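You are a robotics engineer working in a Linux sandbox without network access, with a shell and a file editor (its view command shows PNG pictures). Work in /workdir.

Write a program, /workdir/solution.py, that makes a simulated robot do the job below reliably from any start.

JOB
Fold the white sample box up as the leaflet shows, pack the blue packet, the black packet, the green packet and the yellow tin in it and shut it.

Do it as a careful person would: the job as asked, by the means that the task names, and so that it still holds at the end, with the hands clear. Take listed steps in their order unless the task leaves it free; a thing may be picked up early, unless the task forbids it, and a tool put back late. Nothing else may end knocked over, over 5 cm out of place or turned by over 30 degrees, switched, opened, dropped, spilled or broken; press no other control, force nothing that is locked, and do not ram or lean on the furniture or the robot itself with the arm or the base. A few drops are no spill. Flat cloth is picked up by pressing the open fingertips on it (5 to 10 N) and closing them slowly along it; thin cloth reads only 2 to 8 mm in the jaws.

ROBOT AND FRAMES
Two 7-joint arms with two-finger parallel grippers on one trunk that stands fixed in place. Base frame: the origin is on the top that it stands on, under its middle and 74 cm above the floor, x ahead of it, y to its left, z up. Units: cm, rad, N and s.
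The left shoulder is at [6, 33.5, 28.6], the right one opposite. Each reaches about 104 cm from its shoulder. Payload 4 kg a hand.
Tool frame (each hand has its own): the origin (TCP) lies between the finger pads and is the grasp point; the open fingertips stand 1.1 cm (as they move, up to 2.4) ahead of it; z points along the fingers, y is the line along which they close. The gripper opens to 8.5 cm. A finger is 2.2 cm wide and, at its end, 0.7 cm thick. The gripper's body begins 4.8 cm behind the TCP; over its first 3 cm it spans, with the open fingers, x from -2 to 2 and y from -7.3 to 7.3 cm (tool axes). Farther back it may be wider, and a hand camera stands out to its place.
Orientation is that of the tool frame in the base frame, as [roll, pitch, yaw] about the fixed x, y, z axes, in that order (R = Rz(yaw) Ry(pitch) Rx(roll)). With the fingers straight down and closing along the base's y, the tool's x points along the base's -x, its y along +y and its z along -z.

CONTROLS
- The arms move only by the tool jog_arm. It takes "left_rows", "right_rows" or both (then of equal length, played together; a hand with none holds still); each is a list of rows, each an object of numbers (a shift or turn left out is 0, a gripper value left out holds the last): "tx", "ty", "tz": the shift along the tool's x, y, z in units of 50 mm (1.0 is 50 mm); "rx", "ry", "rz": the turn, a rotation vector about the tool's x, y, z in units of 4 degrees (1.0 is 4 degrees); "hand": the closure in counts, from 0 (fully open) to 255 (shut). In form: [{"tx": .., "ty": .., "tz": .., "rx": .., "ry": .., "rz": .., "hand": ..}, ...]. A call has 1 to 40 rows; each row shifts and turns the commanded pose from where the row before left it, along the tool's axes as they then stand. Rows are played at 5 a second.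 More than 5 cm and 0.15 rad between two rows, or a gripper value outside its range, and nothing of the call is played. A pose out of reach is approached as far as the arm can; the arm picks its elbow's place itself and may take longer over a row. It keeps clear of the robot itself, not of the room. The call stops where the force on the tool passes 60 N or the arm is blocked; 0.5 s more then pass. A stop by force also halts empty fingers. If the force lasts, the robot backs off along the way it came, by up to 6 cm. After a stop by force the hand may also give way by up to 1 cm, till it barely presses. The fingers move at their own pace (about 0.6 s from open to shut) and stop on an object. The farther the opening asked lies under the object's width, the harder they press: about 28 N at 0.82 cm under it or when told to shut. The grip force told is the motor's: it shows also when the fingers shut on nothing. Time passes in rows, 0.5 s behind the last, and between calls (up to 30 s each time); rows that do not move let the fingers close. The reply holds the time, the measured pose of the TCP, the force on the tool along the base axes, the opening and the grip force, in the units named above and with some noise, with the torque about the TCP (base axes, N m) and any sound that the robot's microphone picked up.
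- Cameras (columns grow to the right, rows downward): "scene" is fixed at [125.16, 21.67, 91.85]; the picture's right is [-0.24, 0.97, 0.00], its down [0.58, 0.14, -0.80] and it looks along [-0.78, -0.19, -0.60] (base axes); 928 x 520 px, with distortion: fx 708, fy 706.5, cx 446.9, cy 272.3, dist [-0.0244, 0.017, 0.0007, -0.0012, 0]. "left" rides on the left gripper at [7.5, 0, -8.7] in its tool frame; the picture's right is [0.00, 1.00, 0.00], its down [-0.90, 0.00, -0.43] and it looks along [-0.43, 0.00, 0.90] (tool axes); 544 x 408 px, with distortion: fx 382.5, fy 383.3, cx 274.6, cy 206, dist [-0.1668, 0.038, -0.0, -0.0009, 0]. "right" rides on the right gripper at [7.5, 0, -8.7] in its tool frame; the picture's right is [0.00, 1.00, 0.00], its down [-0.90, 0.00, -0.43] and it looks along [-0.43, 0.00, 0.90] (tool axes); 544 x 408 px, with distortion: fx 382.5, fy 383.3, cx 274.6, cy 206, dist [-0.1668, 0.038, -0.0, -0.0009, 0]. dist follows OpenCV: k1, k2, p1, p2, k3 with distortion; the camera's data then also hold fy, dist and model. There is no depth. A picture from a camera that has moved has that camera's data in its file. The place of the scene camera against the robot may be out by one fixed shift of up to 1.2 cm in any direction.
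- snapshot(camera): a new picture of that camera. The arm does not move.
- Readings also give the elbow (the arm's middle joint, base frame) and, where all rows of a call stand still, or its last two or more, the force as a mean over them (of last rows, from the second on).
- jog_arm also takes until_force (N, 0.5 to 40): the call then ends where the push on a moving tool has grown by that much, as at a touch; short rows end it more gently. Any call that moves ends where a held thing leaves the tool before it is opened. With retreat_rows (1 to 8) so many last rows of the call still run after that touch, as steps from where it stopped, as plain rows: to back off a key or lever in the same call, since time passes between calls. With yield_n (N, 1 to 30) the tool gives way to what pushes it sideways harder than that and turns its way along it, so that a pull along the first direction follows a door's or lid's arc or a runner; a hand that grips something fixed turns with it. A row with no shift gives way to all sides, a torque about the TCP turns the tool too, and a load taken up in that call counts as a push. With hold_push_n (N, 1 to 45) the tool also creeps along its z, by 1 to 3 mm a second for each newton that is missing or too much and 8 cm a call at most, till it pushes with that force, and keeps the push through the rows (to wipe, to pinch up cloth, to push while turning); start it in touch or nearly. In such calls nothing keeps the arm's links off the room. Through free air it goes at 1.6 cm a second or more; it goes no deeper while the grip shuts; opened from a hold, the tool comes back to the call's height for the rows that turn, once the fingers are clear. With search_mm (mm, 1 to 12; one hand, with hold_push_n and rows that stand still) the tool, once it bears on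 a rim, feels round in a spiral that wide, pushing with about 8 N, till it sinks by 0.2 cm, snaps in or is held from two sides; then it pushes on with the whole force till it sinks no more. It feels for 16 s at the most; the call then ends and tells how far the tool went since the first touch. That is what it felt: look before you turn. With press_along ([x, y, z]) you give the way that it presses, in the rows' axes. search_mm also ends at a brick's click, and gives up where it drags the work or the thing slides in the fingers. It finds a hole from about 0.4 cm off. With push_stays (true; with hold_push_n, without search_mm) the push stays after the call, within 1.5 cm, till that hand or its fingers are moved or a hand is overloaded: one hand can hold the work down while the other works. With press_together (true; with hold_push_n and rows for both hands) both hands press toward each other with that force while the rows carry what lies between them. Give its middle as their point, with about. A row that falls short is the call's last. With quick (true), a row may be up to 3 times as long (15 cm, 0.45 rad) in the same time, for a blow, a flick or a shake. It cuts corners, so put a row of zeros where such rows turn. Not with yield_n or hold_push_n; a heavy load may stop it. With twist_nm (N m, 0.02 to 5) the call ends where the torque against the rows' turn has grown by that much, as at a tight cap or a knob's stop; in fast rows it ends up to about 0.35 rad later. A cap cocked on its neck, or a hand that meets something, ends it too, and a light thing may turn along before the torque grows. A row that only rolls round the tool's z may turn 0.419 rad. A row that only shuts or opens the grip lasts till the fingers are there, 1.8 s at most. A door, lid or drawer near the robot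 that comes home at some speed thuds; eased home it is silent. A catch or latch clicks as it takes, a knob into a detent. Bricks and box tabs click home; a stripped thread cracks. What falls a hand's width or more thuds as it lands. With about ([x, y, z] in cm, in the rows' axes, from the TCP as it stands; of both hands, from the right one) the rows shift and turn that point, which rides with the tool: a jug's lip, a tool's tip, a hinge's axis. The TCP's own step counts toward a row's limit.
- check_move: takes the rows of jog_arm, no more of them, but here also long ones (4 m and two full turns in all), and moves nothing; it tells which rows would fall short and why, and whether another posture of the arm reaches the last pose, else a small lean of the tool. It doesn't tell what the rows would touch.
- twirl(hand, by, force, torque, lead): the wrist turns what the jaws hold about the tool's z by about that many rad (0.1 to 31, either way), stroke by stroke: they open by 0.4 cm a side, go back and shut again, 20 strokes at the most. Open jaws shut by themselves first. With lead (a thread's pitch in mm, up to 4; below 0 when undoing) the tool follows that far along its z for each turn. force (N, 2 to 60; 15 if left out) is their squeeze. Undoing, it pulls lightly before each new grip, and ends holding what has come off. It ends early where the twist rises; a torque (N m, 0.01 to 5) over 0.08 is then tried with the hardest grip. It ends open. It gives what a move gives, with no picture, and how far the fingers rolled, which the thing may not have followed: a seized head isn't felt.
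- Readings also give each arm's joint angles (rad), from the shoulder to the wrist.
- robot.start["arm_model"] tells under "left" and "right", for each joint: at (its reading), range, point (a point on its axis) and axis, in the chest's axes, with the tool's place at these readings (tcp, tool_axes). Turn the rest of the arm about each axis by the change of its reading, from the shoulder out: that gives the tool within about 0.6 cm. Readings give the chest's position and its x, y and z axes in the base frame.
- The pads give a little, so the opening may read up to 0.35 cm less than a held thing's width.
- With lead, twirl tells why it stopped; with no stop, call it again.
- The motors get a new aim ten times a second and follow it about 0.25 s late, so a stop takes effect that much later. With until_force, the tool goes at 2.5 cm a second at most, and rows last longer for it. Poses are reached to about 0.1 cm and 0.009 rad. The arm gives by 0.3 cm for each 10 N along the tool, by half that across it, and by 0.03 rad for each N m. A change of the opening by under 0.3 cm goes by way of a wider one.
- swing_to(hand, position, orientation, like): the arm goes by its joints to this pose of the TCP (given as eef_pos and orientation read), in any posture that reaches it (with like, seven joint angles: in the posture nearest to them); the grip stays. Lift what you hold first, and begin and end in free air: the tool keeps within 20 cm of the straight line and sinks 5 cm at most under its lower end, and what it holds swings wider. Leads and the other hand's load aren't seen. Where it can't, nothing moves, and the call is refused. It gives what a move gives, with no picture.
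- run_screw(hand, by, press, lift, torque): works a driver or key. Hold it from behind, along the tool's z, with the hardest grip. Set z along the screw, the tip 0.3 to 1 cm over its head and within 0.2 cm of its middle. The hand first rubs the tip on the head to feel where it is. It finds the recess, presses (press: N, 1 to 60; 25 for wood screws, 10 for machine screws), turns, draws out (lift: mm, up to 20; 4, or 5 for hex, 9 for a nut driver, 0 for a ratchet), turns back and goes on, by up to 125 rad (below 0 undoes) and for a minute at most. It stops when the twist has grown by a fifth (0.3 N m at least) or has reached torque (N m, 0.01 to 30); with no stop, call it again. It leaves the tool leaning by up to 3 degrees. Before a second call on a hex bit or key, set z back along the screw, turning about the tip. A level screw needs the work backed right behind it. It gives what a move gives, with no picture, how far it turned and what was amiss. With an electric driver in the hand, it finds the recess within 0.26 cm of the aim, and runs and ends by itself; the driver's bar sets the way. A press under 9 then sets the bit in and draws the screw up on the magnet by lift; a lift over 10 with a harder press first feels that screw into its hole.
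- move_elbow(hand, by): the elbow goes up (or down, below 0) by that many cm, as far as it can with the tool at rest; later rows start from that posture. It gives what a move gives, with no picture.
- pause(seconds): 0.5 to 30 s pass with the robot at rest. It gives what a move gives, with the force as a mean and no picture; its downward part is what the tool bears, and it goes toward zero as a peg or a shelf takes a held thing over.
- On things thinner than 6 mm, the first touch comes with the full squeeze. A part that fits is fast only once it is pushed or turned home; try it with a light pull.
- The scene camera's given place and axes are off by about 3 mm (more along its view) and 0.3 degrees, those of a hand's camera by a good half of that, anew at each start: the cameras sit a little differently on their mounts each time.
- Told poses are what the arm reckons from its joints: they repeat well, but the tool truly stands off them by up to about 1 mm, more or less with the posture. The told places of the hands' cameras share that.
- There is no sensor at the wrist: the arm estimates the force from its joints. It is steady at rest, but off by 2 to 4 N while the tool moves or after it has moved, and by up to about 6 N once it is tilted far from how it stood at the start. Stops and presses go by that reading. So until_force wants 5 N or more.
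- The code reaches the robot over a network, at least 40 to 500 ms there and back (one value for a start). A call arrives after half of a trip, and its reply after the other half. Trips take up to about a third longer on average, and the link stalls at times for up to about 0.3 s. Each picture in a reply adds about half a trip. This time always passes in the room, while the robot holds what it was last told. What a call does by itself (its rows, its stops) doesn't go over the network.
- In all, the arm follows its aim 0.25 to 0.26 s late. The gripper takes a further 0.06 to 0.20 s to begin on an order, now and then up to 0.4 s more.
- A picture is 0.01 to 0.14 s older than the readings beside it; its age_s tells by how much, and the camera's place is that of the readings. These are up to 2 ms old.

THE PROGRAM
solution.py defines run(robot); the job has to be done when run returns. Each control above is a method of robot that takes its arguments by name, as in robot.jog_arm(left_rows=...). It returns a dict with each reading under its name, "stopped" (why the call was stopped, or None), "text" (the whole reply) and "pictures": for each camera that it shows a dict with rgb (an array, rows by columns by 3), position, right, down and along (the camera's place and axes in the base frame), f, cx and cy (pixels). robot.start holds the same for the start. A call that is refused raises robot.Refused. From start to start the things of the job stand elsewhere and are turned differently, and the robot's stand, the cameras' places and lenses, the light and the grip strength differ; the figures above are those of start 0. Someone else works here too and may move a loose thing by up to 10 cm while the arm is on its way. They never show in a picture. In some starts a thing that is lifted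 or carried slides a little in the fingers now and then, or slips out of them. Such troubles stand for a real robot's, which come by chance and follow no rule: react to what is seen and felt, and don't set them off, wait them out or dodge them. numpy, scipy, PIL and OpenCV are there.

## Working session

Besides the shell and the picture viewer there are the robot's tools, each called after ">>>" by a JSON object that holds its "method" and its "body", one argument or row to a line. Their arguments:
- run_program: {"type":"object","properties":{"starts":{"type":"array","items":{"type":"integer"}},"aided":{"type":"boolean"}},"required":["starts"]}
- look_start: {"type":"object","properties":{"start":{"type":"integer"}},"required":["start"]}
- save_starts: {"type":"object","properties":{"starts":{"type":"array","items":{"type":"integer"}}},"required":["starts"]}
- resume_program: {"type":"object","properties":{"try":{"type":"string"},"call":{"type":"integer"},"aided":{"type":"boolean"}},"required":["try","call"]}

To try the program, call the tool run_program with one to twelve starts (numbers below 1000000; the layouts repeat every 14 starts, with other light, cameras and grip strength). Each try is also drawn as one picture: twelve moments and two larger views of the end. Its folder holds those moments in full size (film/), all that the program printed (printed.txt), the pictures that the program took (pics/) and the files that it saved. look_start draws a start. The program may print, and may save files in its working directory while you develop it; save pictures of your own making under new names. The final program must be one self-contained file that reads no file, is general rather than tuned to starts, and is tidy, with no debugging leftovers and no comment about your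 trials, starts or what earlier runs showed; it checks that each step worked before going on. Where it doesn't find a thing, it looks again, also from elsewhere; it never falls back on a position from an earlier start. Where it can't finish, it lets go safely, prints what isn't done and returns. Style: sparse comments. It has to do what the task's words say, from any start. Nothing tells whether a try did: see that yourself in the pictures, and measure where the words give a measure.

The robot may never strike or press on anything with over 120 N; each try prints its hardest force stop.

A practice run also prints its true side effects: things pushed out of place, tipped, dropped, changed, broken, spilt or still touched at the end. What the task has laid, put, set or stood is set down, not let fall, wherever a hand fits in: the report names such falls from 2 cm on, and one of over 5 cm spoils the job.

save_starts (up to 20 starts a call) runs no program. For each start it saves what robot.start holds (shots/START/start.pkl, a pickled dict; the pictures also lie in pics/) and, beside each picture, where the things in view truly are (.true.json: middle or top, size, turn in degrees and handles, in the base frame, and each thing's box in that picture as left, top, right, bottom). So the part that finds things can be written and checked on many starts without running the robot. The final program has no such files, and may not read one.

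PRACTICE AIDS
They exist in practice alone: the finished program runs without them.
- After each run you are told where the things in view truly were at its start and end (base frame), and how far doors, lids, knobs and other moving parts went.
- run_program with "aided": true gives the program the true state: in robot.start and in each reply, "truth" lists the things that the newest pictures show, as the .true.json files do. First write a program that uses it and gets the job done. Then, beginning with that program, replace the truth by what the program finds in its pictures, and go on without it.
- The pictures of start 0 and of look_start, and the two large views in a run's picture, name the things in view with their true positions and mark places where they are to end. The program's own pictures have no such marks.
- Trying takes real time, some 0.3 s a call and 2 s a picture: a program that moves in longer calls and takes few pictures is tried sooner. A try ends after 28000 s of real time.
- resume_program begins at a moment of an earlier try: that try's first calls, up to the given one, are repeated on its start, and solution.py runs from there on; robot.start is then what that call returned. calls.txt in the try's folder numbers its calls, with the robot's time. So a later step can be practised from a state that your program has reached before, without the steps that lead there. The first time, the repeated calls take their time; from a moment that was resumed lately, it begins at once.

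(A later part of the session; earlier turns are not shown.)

```bash
cd /workdir/src; wc -l *.py; cat a_base.py b_rig.py
```

```text
   168 a_base.py
   281 b_rig.py
    87 c_model.py
   366 d_vision.py
   117 dbg.py
   429 e_steps.py
   207 f_plan.py
   460 g_job.py
  2115 total
"""Fold the sample box, pack the four things in it and shut it. Units: cm, N; hinge and yaw angles in degrees."""
import itertools
from collections import Counter, namedtuple
from contextlib import suppress
from functools import cache

import cv2
import numpy as np
from scipy import ndimage, sparse
from scipy.sparse.csgraph import dijkstra
from scipy.spatial import cKDTree
from scipy.spatial.transform import Rotation

X, Y, Z = np.eye(3)
HANDS = ('left', 'right')
OTHER = {'left': 'right', 'right': 'left'}
OPEN = 8.5


class Trouble(Exception):
    pass


def need(condition, complaint):
    if not condition:
        raise Trouble(complaint)


# ---------------------------------------------------------------- geometry

def sin(a):
    return np.sin(np.radians(a))


def cos(a):
    return np.cos(np.radians(a))


def norm(v):
    return np.linalg.norm(v, axis=-1)


def wrap(a):
    return (a + 180) % 360 - 180


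def polar(a):
    return np.array([cos(a), sin(a)])


def spin(axis, angle):
    """Rotation matrices about a unit axis, for one angle or an array of them (rad)."""
    k = np.cross(np.eye(3), axis)
    angle = np.asarray(angle, float)[..., None, None]
    return np.eye(3) + np.sin(angle) * k + (1 - np.cos(angle)) * (k @ k)


def turn_between(a, b):
    return Rotation.from_matrix(a.T @ b).as_rotvec()


def facing(z, x):
    """Tool axes with the fingers along z and the camera on the side of x."""
    z = z / norm(z)
    y = np.cross(z, x)
    y = y / norm(y)
    return np.stack([np.cross(y, z), y, z], 1)


def down(toward, lean):
    return toward * sin(lean) - Z * cos(lean)


def to_base(place, p, R=None):
    """Carry points (or a pose) from a frame on the table, place = (x, y, yaw), into the base frame."""
    place = np.asarray(place, float)
    B = spin(Z, np.radians(place[..., 2]))
    p = (B @ np.asarray(p, float)[..., None])[..., 0] + place * [1, 1, 0]
    return p if R is None else (p, B @ R)


def placed(place, poses):
    """Poses, given as (position, axes, gap[, force]) in a frame on the table, in the base frame."""
    return [(*to_base(place, *pose[:2]), pose[2], *(to_base((0, 0, place[2]), f) for f in pose[3:])) for pose in poses]


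def to_local(place, p):
    place = np.asarray(place, float)
    return ((p - place * [1, 1, 0])[..., None, :] @ spin(Z, np.radians(place[..., 2])))[..., 0, :]


# ---------------------------------------------------------------- arm model

UPPER, FORE, WRIST = 42.08, 31.43, 30.95
SIDE = {'left': 1, 'right': -1}
SHOULDER = {h: np.array([6, 33.5 * s, 28.6]) for h, s in SIDE.items()}
JOINT_SIGNS = {h: np.array([-s, 1, s, 1, s, 1, s]) for h, s in SIDE.items()}
JOINT_STIFFNESS = np.array([950] * 4 + [620] * 3) * 100
TOOL_GIVE = np.array([.017, .017, .03])
FLIP = np.diag([-1., -1, 1])
RADII = np.array([1.2, 1.2, 1.9, 1.9, 2.3, 2.3, 4.2, 2.6, 2.6, 4.5, 4.7, 4.7, 4.9, 4.5, 4.5, 4.8, 5.5, 5, 5, 5])
HAND_BALLS = 13
HAND, ARM, UPPER_ARM = slice(HAND_BALLS), slice(HAND_BALLS, None), slice(-3, None)
COLUMNS = ((0, 0, 5.5, 14), (0, 0, 2.5, 150), (6, 33.5, 5.2, 34), (6, -33.5, 5.2, 34))


def tip_ahead(gap):
    return np.sqrt(5.7 ** 2 - (gap / 2 - .55) ** 2) - 3.29


def posture(hand, p, R):
    """Joint angles with the elbow up, each counted right-handed about its link."""
    v = p - WRIST * R[..., 2] - SHOULDER[hand]
    j1 = np.arctan2(v[..., 1], v[..., 0])
    j4 = np.arccos(np.clip((norm(v) ** 2 - UPPER ** 2 - FORE ** 2) / (2 * UPPER * FORE), -1, 1))
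    j2 = np.arctan2(norm(v[..., :2]), v[..., 2]) - np.arctan2(FORE * np.sin(j4), UPPER + FORE * np.cos(j4))
    M = np.swapaxes(spin(Z, j1) @ spin(Y, j2 + j4), -1, -2) @ R @ FLIP
    return np.stack([j1, j2, 0 * j1, j4, np.arctan2(M[..., 1, 2], M[..., 0, 2]),
                     np.arccos(np.clip(M[..., 2, 2], -1, 1)), np.arctan2(M[..., 2, 1], -M[..., 2, 0])], -1)


def forward(hand, q):
    """Tool pose and the joints' (point, axis) pairs."""
    p, R, joints = SHOULDER[hand], np.eye(3), []
    for i, length in enumerate((0, 0, UPPER, 0, FORE, 0, WRIST)):
        axis = Y if i % 2 else Z
        joints.append((p, R @ axis))
        R = R @ spin(axis, q[..., i])
        p = p + length * R[..., 2]
    return p, R @ FLIP, joints


def hand_balls(gap):
    tip = tip_ahead(gap)
    fingers = [(0, s * y, z) for y, z in ((gap / 2 + .2, tip - 1.2), (gap / 2 + 1.2, tip - 5.1), (4.5, -6.7))
               for s in (-1, 1)]
    return np.array(fingers + [(0, 0, -9), (7.3, 0, -10.3), (6, 0, -14), (-.5, 0, -14), (0, 0, -19.5),
                               (0, 0, -25), (0, 0, -WRIST)])


def balls(hand, p, R, gap):
    """Centres of the balls (RADII) that stand for an arm, and its joint angles."""
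    q = posture(hand, p, R)
    tool = p[..., None, :] + hand_balls(gap) @ np.swapaxes(R, -1, -2)
    lean = np.sin(q[..., 1])
    elbow = SHOULDER[hand] + UPPER * np.stack([lean * np.cos(q[..., 0]), lean * np.sin(q[..., 0]),
                                               np.cos(q[..., 1])], -1)
    links = [tool[..., -1, :] * (1 - u) + elbow * u for u in (.25, .5, .75, 1)]
    links += [elbow * (1 - u) + SHOULDER[hand] * u for u in (.22, .44, .66)]
    return np.concatenate([tool, np.stack(links, -2)], -2), q


def joint_margin(q):
    """Roughly the travel that is left before a joint's limit or a singular posture."""
    return np.minimum.reduce([(q[..., 3] - .42) * 9, (2.5 - q[..., 3]) * 20, (2.02 - q[..., 5]) * 25,
                              (q[..., 5] - .2) * 25, (2.2 - abs(q[..., 0])) * 25, (2.2 - abs(q[..., 4])) * 25])


def apart(a, b, which_a=slice(None), which_b=slice(None)):
    a, b = a[..., which_a, :], b[..., which_b, :]
    squares = (a * a).sum(-1)[..., None] + (b * b).sum(-1)[..., None, :] - 2 * a @ np.swapaxes(b, -1, -2)
    return (np.sqrt(np.maximum(squares, 0)) - RADII[which_a, None] - RADII[which_b]).min((-1, -2))


def from_columns(points):
    return np.min([np.maximum(norm(points[..., :2] - (x, y)) - r, points[..., 2] - top)
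                   for x, y, r, top in COLUMNS], 0)


# ---------------------------------------------------------------- moving the arms

SHORT_OF = 'out of reach'


class Rig:
    """Moves the hands along ways: lists of (position, axes[, gap[, force to exert]]) in the base frame."""

    def __init__(self, robot):
        self.robot, self.room, self.heard = robot, None, ''
        self.reading = robot.start
        self.aim = {h: self.pose(h) for h in HANDS}
        self.carrying = self.barred = None

    def call(self, control, **arguments):
        try:
            reply = getattr(self.robot, control)(**arguments)
        except self.robot.Refused as refusal:
            raise Trouble(f'{control} was refused: {refusal}')
        if 'left_eef_pos' in reply:
            self.reading = reply
        self.heard += ''.join(line for line in reply['text'].split('\n') if 'heard' in line)
        return reply

    def pose(self, hand):
        return (np.array(self.reading[hand + '_eef_pos'], float),
                Rotation.from_euler('xyz', self.reading[hand + '_orientation']).as_matrix())

    def joints(self, hand):
        return JOINT_SIGNS[hand] * self.reading[hand + '_joint angles']

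    def gap(self, hand):
        return float(np.clip(self.reading[hand + '_finger_gap'], 0, OPEN))

    def body(self, hand):
        return balls(hand, *self.pose(hand), self.gap(hand))[0]

    def give(self, hand):
        """The tool's compliance matrix, cm per N."""
        p, R, joints = forward(hand, self.joints(hand))
        J = np.array([np.cross(axis, p - point) for point, axis in joints]).T
        return J / JOINT_STIFFNESS @ J.T + R * TOOL_GIVE @ R.T

    def lag(self, hand):
        return self.aim[hand][0] - self.pose(hand)[0]

    def wait(self, seconds):
        self.call('pause', seconds=seconds)

    def picture(self, camera):
        return self.call('snapshot', camera=camera)['pictures'][camera]

    def rows(self, ways, step, turn):
        rows, at = {h: [] for h in ways}, {h: self.aim[h] for h in ways}
        for k in range(max(map(len, ways.values()))):
            goals = {h: way[min(k, len(way) - 1)] for h, way in ways.items()}
            n = int(max(max(norm(g[0] - at[h][0]) / step, norm(turn_between(at[h][1], g[1])) / turn)
                        for h, g in goals.items())) + 1
            for h, goal in goals.items():
                p, R = at[h]
                shift, rotation = (goal[0] - p) / n, turn_between(R, goal[1]) / n
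                for _ in range(n):
                    values = np.r_[R.T @ shift / 5, np.degrees(rotation) / 4].tolist()
                    row = dict(zip(('tx', 'ty', 'tz', 'rx', 'ry', 'rz'), values))
                    if len(goal) > 2 and goal[2] is not None:
                        row['hand'] = float(np.clip(255 * (1 - goal[2] / OPEN), 0, 255))
                    rows[h].append(row)
                    R = R @ Rotation.from_rotvec(rotation).as_matrix()
                at[h] = goal[:2]
        return rows, at

    def play(self, ways, step=4.5, turn=.145, **options):
        """Returns why the move stopped early, or None."""
        ways = {h: [(w[0] + self.give(h) @ w[3], *w[1:3]) if len(w) > 3 else w for w in way]
                for h, way in ways.items()}
        rows, ends = self.rows(ways, step, turn)
        for i in range(0, len(next(iter(rows.values()))), 40):
            reply = self.call('jog_arm', **{h + '_rows': r[i:i + 40] for h, r in rows.items()}, **options)
            stop = reply['stopped']
            if not stop and SHORT_OF in reply['text']:
                stop = SHORT_OF
            if stop:
                self.aim.update({h: self.pose(h) for h in ways})
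                return stop
        self.aim.update(ends)
        return None

    def go(self, hand, way, step=1., turn=.12):
        """Follow a way to its end; a card that leaves the fingers only interrupts it."""
        for _ in range(20):
            stop = self.play({hand: way}, step, turn)
            if not stop or 'left the tool' not in stop:
                break
            p = self.pose(hand)[0]
            way = way[min(int(np.argmin([norm(w[0] - p) for w in way])) + 1, len(way) - 1):]
        need(not stop, f'the {hand} hand stopped: {stop}')

    def grip(self, hand, gap):
        self.go(hand, [(*self.aim[hand], gap)] * 3)
        return self.gap(hand)

    def press(self, hand, touch, force):
        """Bear down at a pose, deeper or less deep till the arm gives as it does under that force."""
        force = min(force, 3 / self.give(hand)[2, 2])  # an arm that lags by more counts as blocked
        for _ in range(3):
            self.go(hand, [(*touch[:3], -force * Z)], .4)
            miss = self.pose(hand)[0][2] - touch[0][2]
            if abs(miss) < .1 * force * self.give(hand)[2, 2]:
                return
            touch = (touch[0] + np.clip(miss, -.4, .4) * Z, *touch[1:])

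    def lower(self, hand, goal):
        """Descend by feel."""
        self.aim[hand] = self.pose(hand)
        stop = self.play({hand: [goal]}, .5, until_force=12)
        need(not stop, f'the {hand} hand met something on its way down')

    def rise(self, hand, height):
        p, R = self.pose(hand)
        if p[2] < height - .5:
            top = np.r_[p[:2], height]
            self.go(hand, [(p, R), (within_reach(hand, top, R), R)], 3)

    def disentangle(self, height, hands=HANDS):
        """Raise the hands; where one is hemmed in, the higher one steps away from what is nearest."""
        for hand in list(hands) * 4:
            try:
                self.rise(hand, height)
            except Trouble:
                mover = max(hands, key=lambda h: self.pose(h)[0][2] + 3 * (h == hand))
                p, R = self.aim[mover] = self.pose(mover)
                steps = p + [np.r_[3 * polar(a), 1] for a in range(0, 360, 30)]
                centres, free = self.leeway(mover, steps, np.array([R] * len(steps)), self.gap(mover))
                free = np.minimum(free, apart(centres, self.body(OTHER[mover])[None]))
                self.play({mover: [(steps[free.argmax()], R)]}, 1, until_force=15)

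    def route(self, hand, start, goal, height, roll, straight):
        """Up, over and down, unwinding the wrist the way that its limit allows."""
        ends = [(within_reach(hand, np.r_[p[:2], max(p[2], height)], R), R) for p, R in (start, goal[:2])]
        qa, qb = (posture(hand, *end) for end in ends)
        qa[6] += 2 * np.pi * np.round((roll - qa[6]) / (2 * np.pi))
        n = int(max(norm(ends[1][0] - ends[0][0]) / 3.6, abs(qb - qa).max() / .115)) + 2
        u = np.linspace(0, 1, n)[:, None]
        p, R, _ = forward(hand, qa + (qb - qa) * u)
        line = ends[0][0] + (ends[1][0] - ends[0][0]) * u
        p = line if straight else np.c_[p[:, :2], line[:, 2]]
        up, fall = (np.linspace(a, b, int(norm(b - a) / 4.2) + 2)
                    for a, b in ((start[0], ends[0][0]), (ends[1][0], goal[0])))
        p = np.r_[up[1:-1], p, fall[1:]]
        R = np.array([start[1]] * (len(up) - 2) + list(R) + [goal[1]] * (len(fall) - 1))
        return np.r_[within_reach(hand, p[:-1], R[:-1]), p[-1:]], R

    def leeway(self, hand, p, R, gap):
        centres, q = balls(hand, p, R, gap)
        room = self.room.clearance(centres) if self.room else 9
        return centres, np.minimum(room, joint_margin(q) + 2)

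    def travel(self, goals, height=9.):
        """Bring hands to their goals through free air. What falls short is planned anew, around that posture."""
        self.barred = {h: np.zeros((0, 7)) for h in HANDS}
        for attempt in range(5):
            for ways in self.plan(goals, height, attempt):
                self.aim.update({h: self.pose(h) for h in ways})
                stop = self.play(ways)
                if stop:
                    break
            if stop != SHORT_OF:
                break
            for hand, way in ways.items():
                if attempt and f'{hand} hand {SHORT_OF}' in self.reading['text']:
                    q = np.array([posture(hand, p, R) for p, R, _ in way])
                    reached = norm(q - posture(hand, *self.pose(hand))).argmin()
                    self.barred[hand] = np.r_[self.barred[hand], q[reached + 2:reached + 3]]
                self.straighten(hand)
        need(not stop, f'the arms stopped on their way: {stop}')
        for hand in goals:
            self.straighten(hand)

    def plan(self, goals, height, attempt):
        """The legs of a journey, on which an idle hand is moved aside if need be."""
        best, orders = None, list(leg_orders(goals))
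        orders = orders[-2:] if attempt > 1 else orders
        for detours, legs in itertools.product((0, 150), orders):
            if best and best[0] > (1.2 if detours else 2):
                break
            plan = self.plan_legs(legs, height, detours, max(attempt - 2, 0))
            if best is None or plan[0] > best[0] + .3 * (best[0] > 0):
                best = plan
        need(best[0] > -.5, 'no free way for the arms')
        return best[1]

    def routes(self, hand, start, goal, height, roll, detours, variant):
        """Direct ways, ever higher, then ways by postures ever farther off them. A load goes straight if it can."""
        levels = [height] + [z for z in (16, 24, 32, 40) if z > height]
        for level in levels[-variant:]:
            yield self.route(hand, start, goal, level, roll, hand == self.carrying)
        random = np.random.default_rng(variant)
        qa, qb = posture(hand, *start), posture(hand, *goal[:2])
        qa[6] = roll
        for scatter in np.linspace(.3, .9, detours):
            level = random.choice(levels)
            p, R, _ = forward(hand, qa + random.random() * (qb - qa) + scatter * random.normal(size=7) * [1, .5, 0, 1, 1, 1, .3])
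            via = np.r_[p[:2], np.clip(p[2], max(level, 16), 50)], R
            if R[2, 2] < -.4 and self.leeway(hand, via[0][None], R[None], OPEN)[1][0] > 2:
                there = self.route(hand, start, via, level, roll, False)
                onward = self.route(hand, via, goal, level, posture(hand, *via)[6], False)
                yield map(np.concatenate, zip(there, onward))

    def plan_legs(self, legs, height, detours, variant):
        at = {h: self.pose(h) for h in HANDS}
        roll = {h: self.joints(h)[6] for h in HANDS}
        gaps = {h: self.gap(h) for h in HANDS}
        worst, plan = 9, []
        for leg in legs:
            ways, swept = {}, {h: balls(h, *at[h], gaps[h])[0][None] for h in HANDS}
            for h, goal in leg.items():
                gap = goal[2] if len(goal) > 2 else None
                gaps[h] = gaps[h] if gap is None else gap
                options = []
                for p, R in self.routes(h, at[h], goal, height, roll[h], detours, variant):
                    centres, free = self.leeway(h, p, R, gaps[h])
                    free = min(free.min() + 3 - np.clip(min(free[0], free[-1]), 0, 3), 3)
                    if len(leg) == 1:
                        free = min(free, passing(centres, swept[OTHER[h]]))
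                    if (norm(posture(h, p, R)[:, None] - self.barred[h]) < .12).any():
                        free = min(free, -.3)
                    options.append((free, p, R, centres))
                    if free >= 2.4:
                        break
                free, p, R, swept[h] = max(options, key=lambda option: option[0])
                ways[h] = [(a, b, gap if a[2] >= min(height, p[-1, 2]) - .1 else None) for a, b in zip(p, R)]
                worst, at[h], roll[h] = min(worst, free), goal[:2], posture(h, *goal[:2])[6]
            worst = min(worst, passing(*swept.values()))
            plan.append(ways)
        return worst, plan

    def straighten(self, hand):
        """Bring an elbow that has drifted, or a shoulder that has wound up, back to where the plans expect it."""
        p, R = self.pose(hand)
        q = posture(hand, p, R)
        if norm(self.body(hand)[HAND_BALLS + 3] - self.reading[hand + '_elbow']) > 6 and abs(q[6]) < 2.9:
            self.call('move_elbow', hand=hand, by=20)
        if abs(self.joints(hand)[0] - q[0]) > 1.3 and abs(q[6]) < 3 and p[2] > 25 and hand != self.carrying:
            centres, free = self.leeway(hand, *forward(hand, np.linspace(self.joints(hand), q, 12))[:2], OPEN)
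            if min(free.min(), apart(centres, self.body(OTHER[hand])[None]).min()) > 2.5:
                with suppress(Trouble):
                    self.call('swing_to', hand=hand, position=p.tolist(), like=(JOINT_SIGNS[hand] * q).tolist(),
                              orientation=list(self.reading[hand + '_orientation']))
        self.aim[hand] = self.pose(hand)


def within_reach(hand, p, R):
    v = p - WRIST * R[..., 2] - SHOULDER[hand]
    reach = np.sqrt(np.maximum(np.where(p[..., 2] > 12, 71, 73) ** 2 - v[..., 2] ** 2, 1))
    return p - v * [1, 1, 0] * np.maximum(1 - reach / norm(v[..., :2]), 0)[..., None]


def passing(a, b):
    """How well two moving arms clear each other. A lack counts little, as the robot keeps them from touching."""
    steps = np.arange(max(len(a), len(b)))
    between = apart(*(centres[np.minimum(steps, len(centres) - 1)] for centres in (a, b)))
    between = between.min() - max(min(between[0], between[-1], 6) - 2.5, 0)
    return max(between, between / 50)


def ready(hand):
    return np.array([40., 40 * SIDE[hand], 38]), facing(-Z, X)


def leg_orders(goals):
    yield [goals]
    if len(goals) == 2:
        for h in HANDS:
            yield [{h: goals[h]}, {OTHER[h]: goals[OTHER[h]]}]
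    for h in goals:
        aside = {OTHER[h]: ready(OTHER[h])}
        rest = [{OTHER[h]: goals[OTHER[h]]}] if len(goals) == 2 else []
        yield [{**aside, h: goals[h]}] + rest
        yield [aside, {h: goals[h]}] + rest
```

```bash
cd /workdir/src; cat f_plan.py
```

```text
# ---------------------------------------------------------------- choosing hands and places

ENOUGH, AMPLE = .7, 2.5
FIRM_REACH = 82  # farther out, an arm gives too much to hold the box
Choice = namedtuple('Choice', 'step work hand helper')


def spread(points, places):
    c, s = cos(places[:, 2:]), sin(places[:, 2:])
    x, y, z = np.asarray(points, float).T
    return np.stack([places[:, :1] + c * x - s * y, places[:, 1:2] + s * x + c * y, z + 0 * c], -1)


def touching(things, points, places):
    """Per place of the box, which of the things lie at these points."""
    world = spread(points[points[:, 2] < 2.5], places)
    return np.array([from_thing(name, at, world).min(1, initial=9) < 1.2 for name, at in things.items()],
                    bool).reshape(len(things), len(places)).T


def is_flat(angles):
    return max(angles.get(('side', s), 0) for s in SIGNS) <= 60


def grips(angles):
    """Ways to take hold of the box: by a standing wall or, while it is flat, by pressing on it."""
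    found = []
    walls = [(name, s) for name, s in itertools.product([('side', -1), ('side', 1), 'front'], SIGNS)
             if angles.get(name, 0) > 60]
    for name, flip in walls:
        _, out, distance, _ = PANELS[name]
        along, lean = np.cross(out, Z), 90 - min(angles[name], 90)
        thick, inset = (1, .33) if name == 'front' else (CARD, 0)
        for slant in (0, 25, -25):
            R = spin(out * cos(lean) - Z * sin(lean), np.radians(slant)) @ facing(down(-out, lean), flip * along)
            pose = tip(out * (distance - inset + 2.6 * sin(lean)) + 2.7 * Z, R, thick, grip=3.5)
            found.append(Way(abs(slant) / 50, take=[pose], hold=[(*pose[:2], thick - .8)]))
    if is_flat(angles):
        for spot, lean, turn in itertools.product(((0, 3), (0, -5), (0, 11)), (0, 20), range(0, 360, 90)):
            back = np.r_[polar(turn), 0]
            touch = tip((*spot, CARD + 1.1 * sin(lean)), facing(down(-back, lean), back), 6)
            found.append(Way(lean / 40 + abs(spot[1] - 3) / 16, take=[raised(touch, .8)], hold=[(*touch[:3], -14 * Z)]))
    return found


class Planner:
    def __init__(self, room):
        self.room, self.doubts = room, Counter()

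    def reach(self, hand, poses, places, roll_limit=3.3):
        """An arm's leeway in poses that are given in a frame at each of the places, and its balls."""
        centres, q = (np.stack(part, 1) for part in zip(*(balls(hand, *to_base(places, *pose[:2]), pose[2])
                                                          for pose in poses)))
        roll = abs(np.unwrap(q[..., 6], axis=1))
        return np.minimum.reduce([joint_margin(q), self.room.clearance(centres), (roll_limit - roll) * 6]).min(1), centres

    def footing(self, feet, places):
        feet = np.array(feet, float)
        return (from_grid(self.room.inland, spread(feet, places)) - feet[:, 2]).min(1) + ENOUGH

    def box_leeway(self, points, places):
        parts = (spread(points, some) for some in np.array_split(places, len(places) // 2000 + 1))
        return np.concatenate([np.minimum(self.room.free(world).min(1), from_columns(world[:, points[:, 2] > 1]).min(1, initial=9))
                               for world in parts])

    def rate(self, step, places, angles):
        """A mark for the best way to do a step at each place (below 0: none), and that way."""
        marks, choices = np.full(len(places), -9.), [None] * len(places)
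        limit = np.minimum(self.footing([*step.feet, (*box_middle(angles)[:2], 3)], places), AMPLE)
        for work, hand in itertools.product(step.works, HANDS):
            live = np.flatnonzero((limit >= ENOUGH) & (marks < limit - .2))
            margin, centres = self.reach(hand, work.keys, places[live])
            margin = np.minimum(margin, limit[live])
            for helper in work.helpers:
                choice = Choice(step, work, hand, helper)
                drawback = .3 * (work.drawback + (helper.drawback if helper else 0)) + .4 * self.doubts[choice]
                some = np.flatnonzero((margin >= ENOUGH) & (margin - drawback > marks[live] + .1))
                both = self.with_helper(choice, places[live[some]], centres[some], margin[some]) if helper else margin[some]
                mark = np.where(both >= ENOUGH, np.maximum(both - drawback, 0), -9)
                for i, value in zip(live[some], mark):
                    if value > marks[i]:
                        marks[i], choices[i] = value, choice
        live = np.flatnonzero(marks >= 0)
        free = self.box_leeway(step.sweep(angles), places[live])
        marks[live] = np.where(free >= ENOUGH, np.minimum(marks[live], free), -9)
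        return marks, choices

    def with_helper(self, choice, places, worker, margin):
        own, helper = self.reach(OTHER[choice.hand], choice.helper.keys, places)
        stretch = norm(to_base(places, (*choice.helper.foot, 0))[:, :2] - SHOULDER[OTHER[choice.hand]][:2])
        margin = np.minimum.reduce([margin, own, self.footing([(*choice.helper.foot, 2)], places),
                                    (FIRM_REACH - stretch) / 3])
        for some in np.array_split(np.flatnonzero(margin >= ENOUGH), len(margin) // 500 + 1):
            a, b = worker[some, :, None], helper[some, None]
            between = np.minimum(apart(a, b, ARM), apart(a, b, HAND, ARM)).min((1, 2))
            margin[some] = np.minimum(margin[some], between - 1)
        return margin

    def choose(self, steps, place, angles):
        rated = [self.rate(step, place[None], angles) for step in steps]
        marks, choices = max(rated, key=lambda r: r[0][0])
        return choices[0] if marks[0] >= 0 else None

    def ways_about(self, place, angles, things):
        """The places that the box can be slid to, each with its cost, its forerunner and the grips that reach it."""
        ways = grips(angles)
        turns = 1 if is_flat(angles) else 36
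        axes = [np.arange(low + (at - low) % 2, high, 2) for at, low, high in zip(place, (-10, -70), (80, 70))]
        cells = np.stack(np.meshgrid(*axes, place[2] + 10 * np.arange(turns), indexing='ij'), -1)
        places, here = cells.reshape(-1, 3), norm(cells - place).argmin()
        footing = self.footing([(*box_middle(angles)[:2], 4), (0, 0, 3)], places)
        keep = np.flatnonzero(footing >= min(footing[here], ENOUGH))
        points = box_points(angles, 3.5)
        free = self.box_leeway(points, places[keep])
        passable = free >= min(free[keep == here][0] - .05, 1.2)
        keep, free = keep[passable], free[passable]
        options = list(itertools.product(ways, HANDS))
        held = np.array([self.reach(hand, way['take'], places[keep], 3)[0] >= ENOUGH for way, hand in options]).T
        usable = held.any(1) | (keep == here)
        keep, free, held = keep[usable], free[usable], held[usable]
        toll = (1 + 3 * ramp(free, 3, .5) + .5 * touching(things, points, places[keep]).sum(1)
                + ramp(from_columns(spread(points, places[keep])).min(1), 0, -2))
        number = np.full(len(places), -1)
        number[keep] = np.arange(len(keep))
        number = np.pad(number.reshape(cells.shape[:3]), ((1, 1), (1, 1), (0, 0)), constant_values=-1)
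        edges = []
        for move in itertools.product((-1, 0, 1), (-1, 0, 1), (0, 1) if turns > 1 else (0,)):
            other = np.roll(number, move, (0, 1, 2))
            a, b = number[(number >= 0) & (other >= 0)], other[(number >= 0) & (other >= 0)]
            shared = (held[a] & held[b]).any(1)
            edges.append(np.c_[a, b, norm(np.multiply(move, (1, 1, 1.3))) * (toll[a] + toll[b])][shared])
        a, b, length = np.concatenate(edges).T
        graph = sparse.csr_matrix((length, (a.astype(int), b.astype(int))), (len(keep),) * 2)
        cost, before = dijkstra(graph, False, np.flatnonzero(keep == here)[0], True)
        return places[keep], cost, before, held, options

    def worth(self, groups, places, angles, things, floor):
        """How much of the remaining work can be done at each place."""
        value, live = np.zeros(len(places)), np.arange(len(places))
        for rank, group in enumerate(groups):
            marks = np.array([self.rate(step, places[live], angles)[0] for step in group])
            for step, good in zip(group, marks >= floor):
                zone = np.r_[step.works[0].low()[::3], box_points(angles, 3.5)]
                value[live[good]] -= touching(things, zone, places[live[good]]).sum(1) * 5 / len(group)
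            value[live] += np.where(marks >= floor, 10 + 6 * marks, 0).sum(0)
            if rank == 0:
                value[(marks < floor).all(0)] = -np.inf
            live = live[(marks >= floor).all(0)]
            angles = {**angles, **{k: a for step in group for k, a in step.goal.items()}}
        return value

    def relocation(self, groups, place, angles, things):
        """The first slide toward a place where the work can go on: hand, grip and the places on the way."""
        places, cost, before, held, options = self.ways_about(place, angles, things)
        near = np.argsort(cost)[1:np.isfinite(cost).sum()]
        for floor in (1.2, 0):
            value = (self.worth(groups, places[near], angles, things, floor) - cost[near] / 2
                     - np.maximum(22 - places[near, 0], 0))
            if np.isfinite(value).any():
                break
        need(np.isfinite(value).any(), 'there is no place where the arms can do the next fold')
        path = [near[value.argmax()]]
        while before[path[0]] >= 0:
            path.insert(0, before[path[0]])
        turns = np.unwrap(places[path, 2], period=360)
        return np.c_[places[path, :2], turns], held[path], options

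    def viewpoint(self, focus, height, tilts, liking):
        """A hand and a pose for a picture of a point; liking(hand, pose) decides among those within reach."""
        options = []
        for hand, azimuth, (rank, tilt) in itertools.product(HANDS, range(0, 360, 20), enumerate(tilts)):
            out = np.r_[polar(azimuth), 0]
            R = facing(down(out, tilt), out)
            pose = focus + height * (Z + out * np.tan(np.radians(21 - tilt))) - R @ (7.5, 0, -8.7), R, OPEN
            margin = self.reach(hand, [pose], np.zeros((1, 3)), 2.9)[0][0]
            sight = np.linspace(focus + 3 * Z, pose[0], 12)
            if margin > 1.5:
                clear = min(from_columns(sight).min(), self.room.free(sight).min(), 8)
                options.append((liking(hand, pose) - rank + clear / 2 + min(margin, 5) / 3, hand, pose))
        need(options, 'no hand can get a look')
        return max(options, key=lambda option: option[0])[1:]

    def can_hold(self, hand, grasp, gap, places, obstacles):
        pose = grasp.p, grasp.R, gap
        margin, centres = self.reach(hand, [raised(pose, 7), pose], places, 3.1)
        near = (obstacles.query(centres[:, 1, HAND])[0] - RADII[HAND]).min(1)
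        margin = np.minimum(np.minimum(margin, near + 1), AMPLE)
        between = obstacles.query(np.linspace(centres[:, 1, 0], centres[:, 1, 1], 9)[1:-1], distance_upper_bound=1)[0]
        return np.where((margin >= ENOUGH) & (between.min(0) > .9), margin, -np.inf)

    def transfer(self, name, source, targets, merits, obstacles, worst):
        """The best hand, grasp and target for moving a thing, or None."""
        best, found = -np.inf, None
        for grasp, hand in itertools.product(grasps(name), HANDS):
            drawback = grasp.drawback + self.doubts[name, hand, grasp.R.tobytes()]
            if grasp.drawback > worst or AMPLE + merits.max(initial=-np.inf) - drawback <= best:
                continue
            take = self.can_hold(hand, grasp, grasp.opening, source[None], obstacles)[0]
            live = np.flatnonzero(take + merits - drawback > best)
            if len(live):
                put = self.can_hold(hand, grasp, grasp.width + .8, targets[live], obstacles)
                value = np.minimum(take, put) + merits[live] - drawback
                if value.max() > best:
                    best, found = value.max(), (hand, grasp, targets[live[value.argmax()]])
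        return found
```

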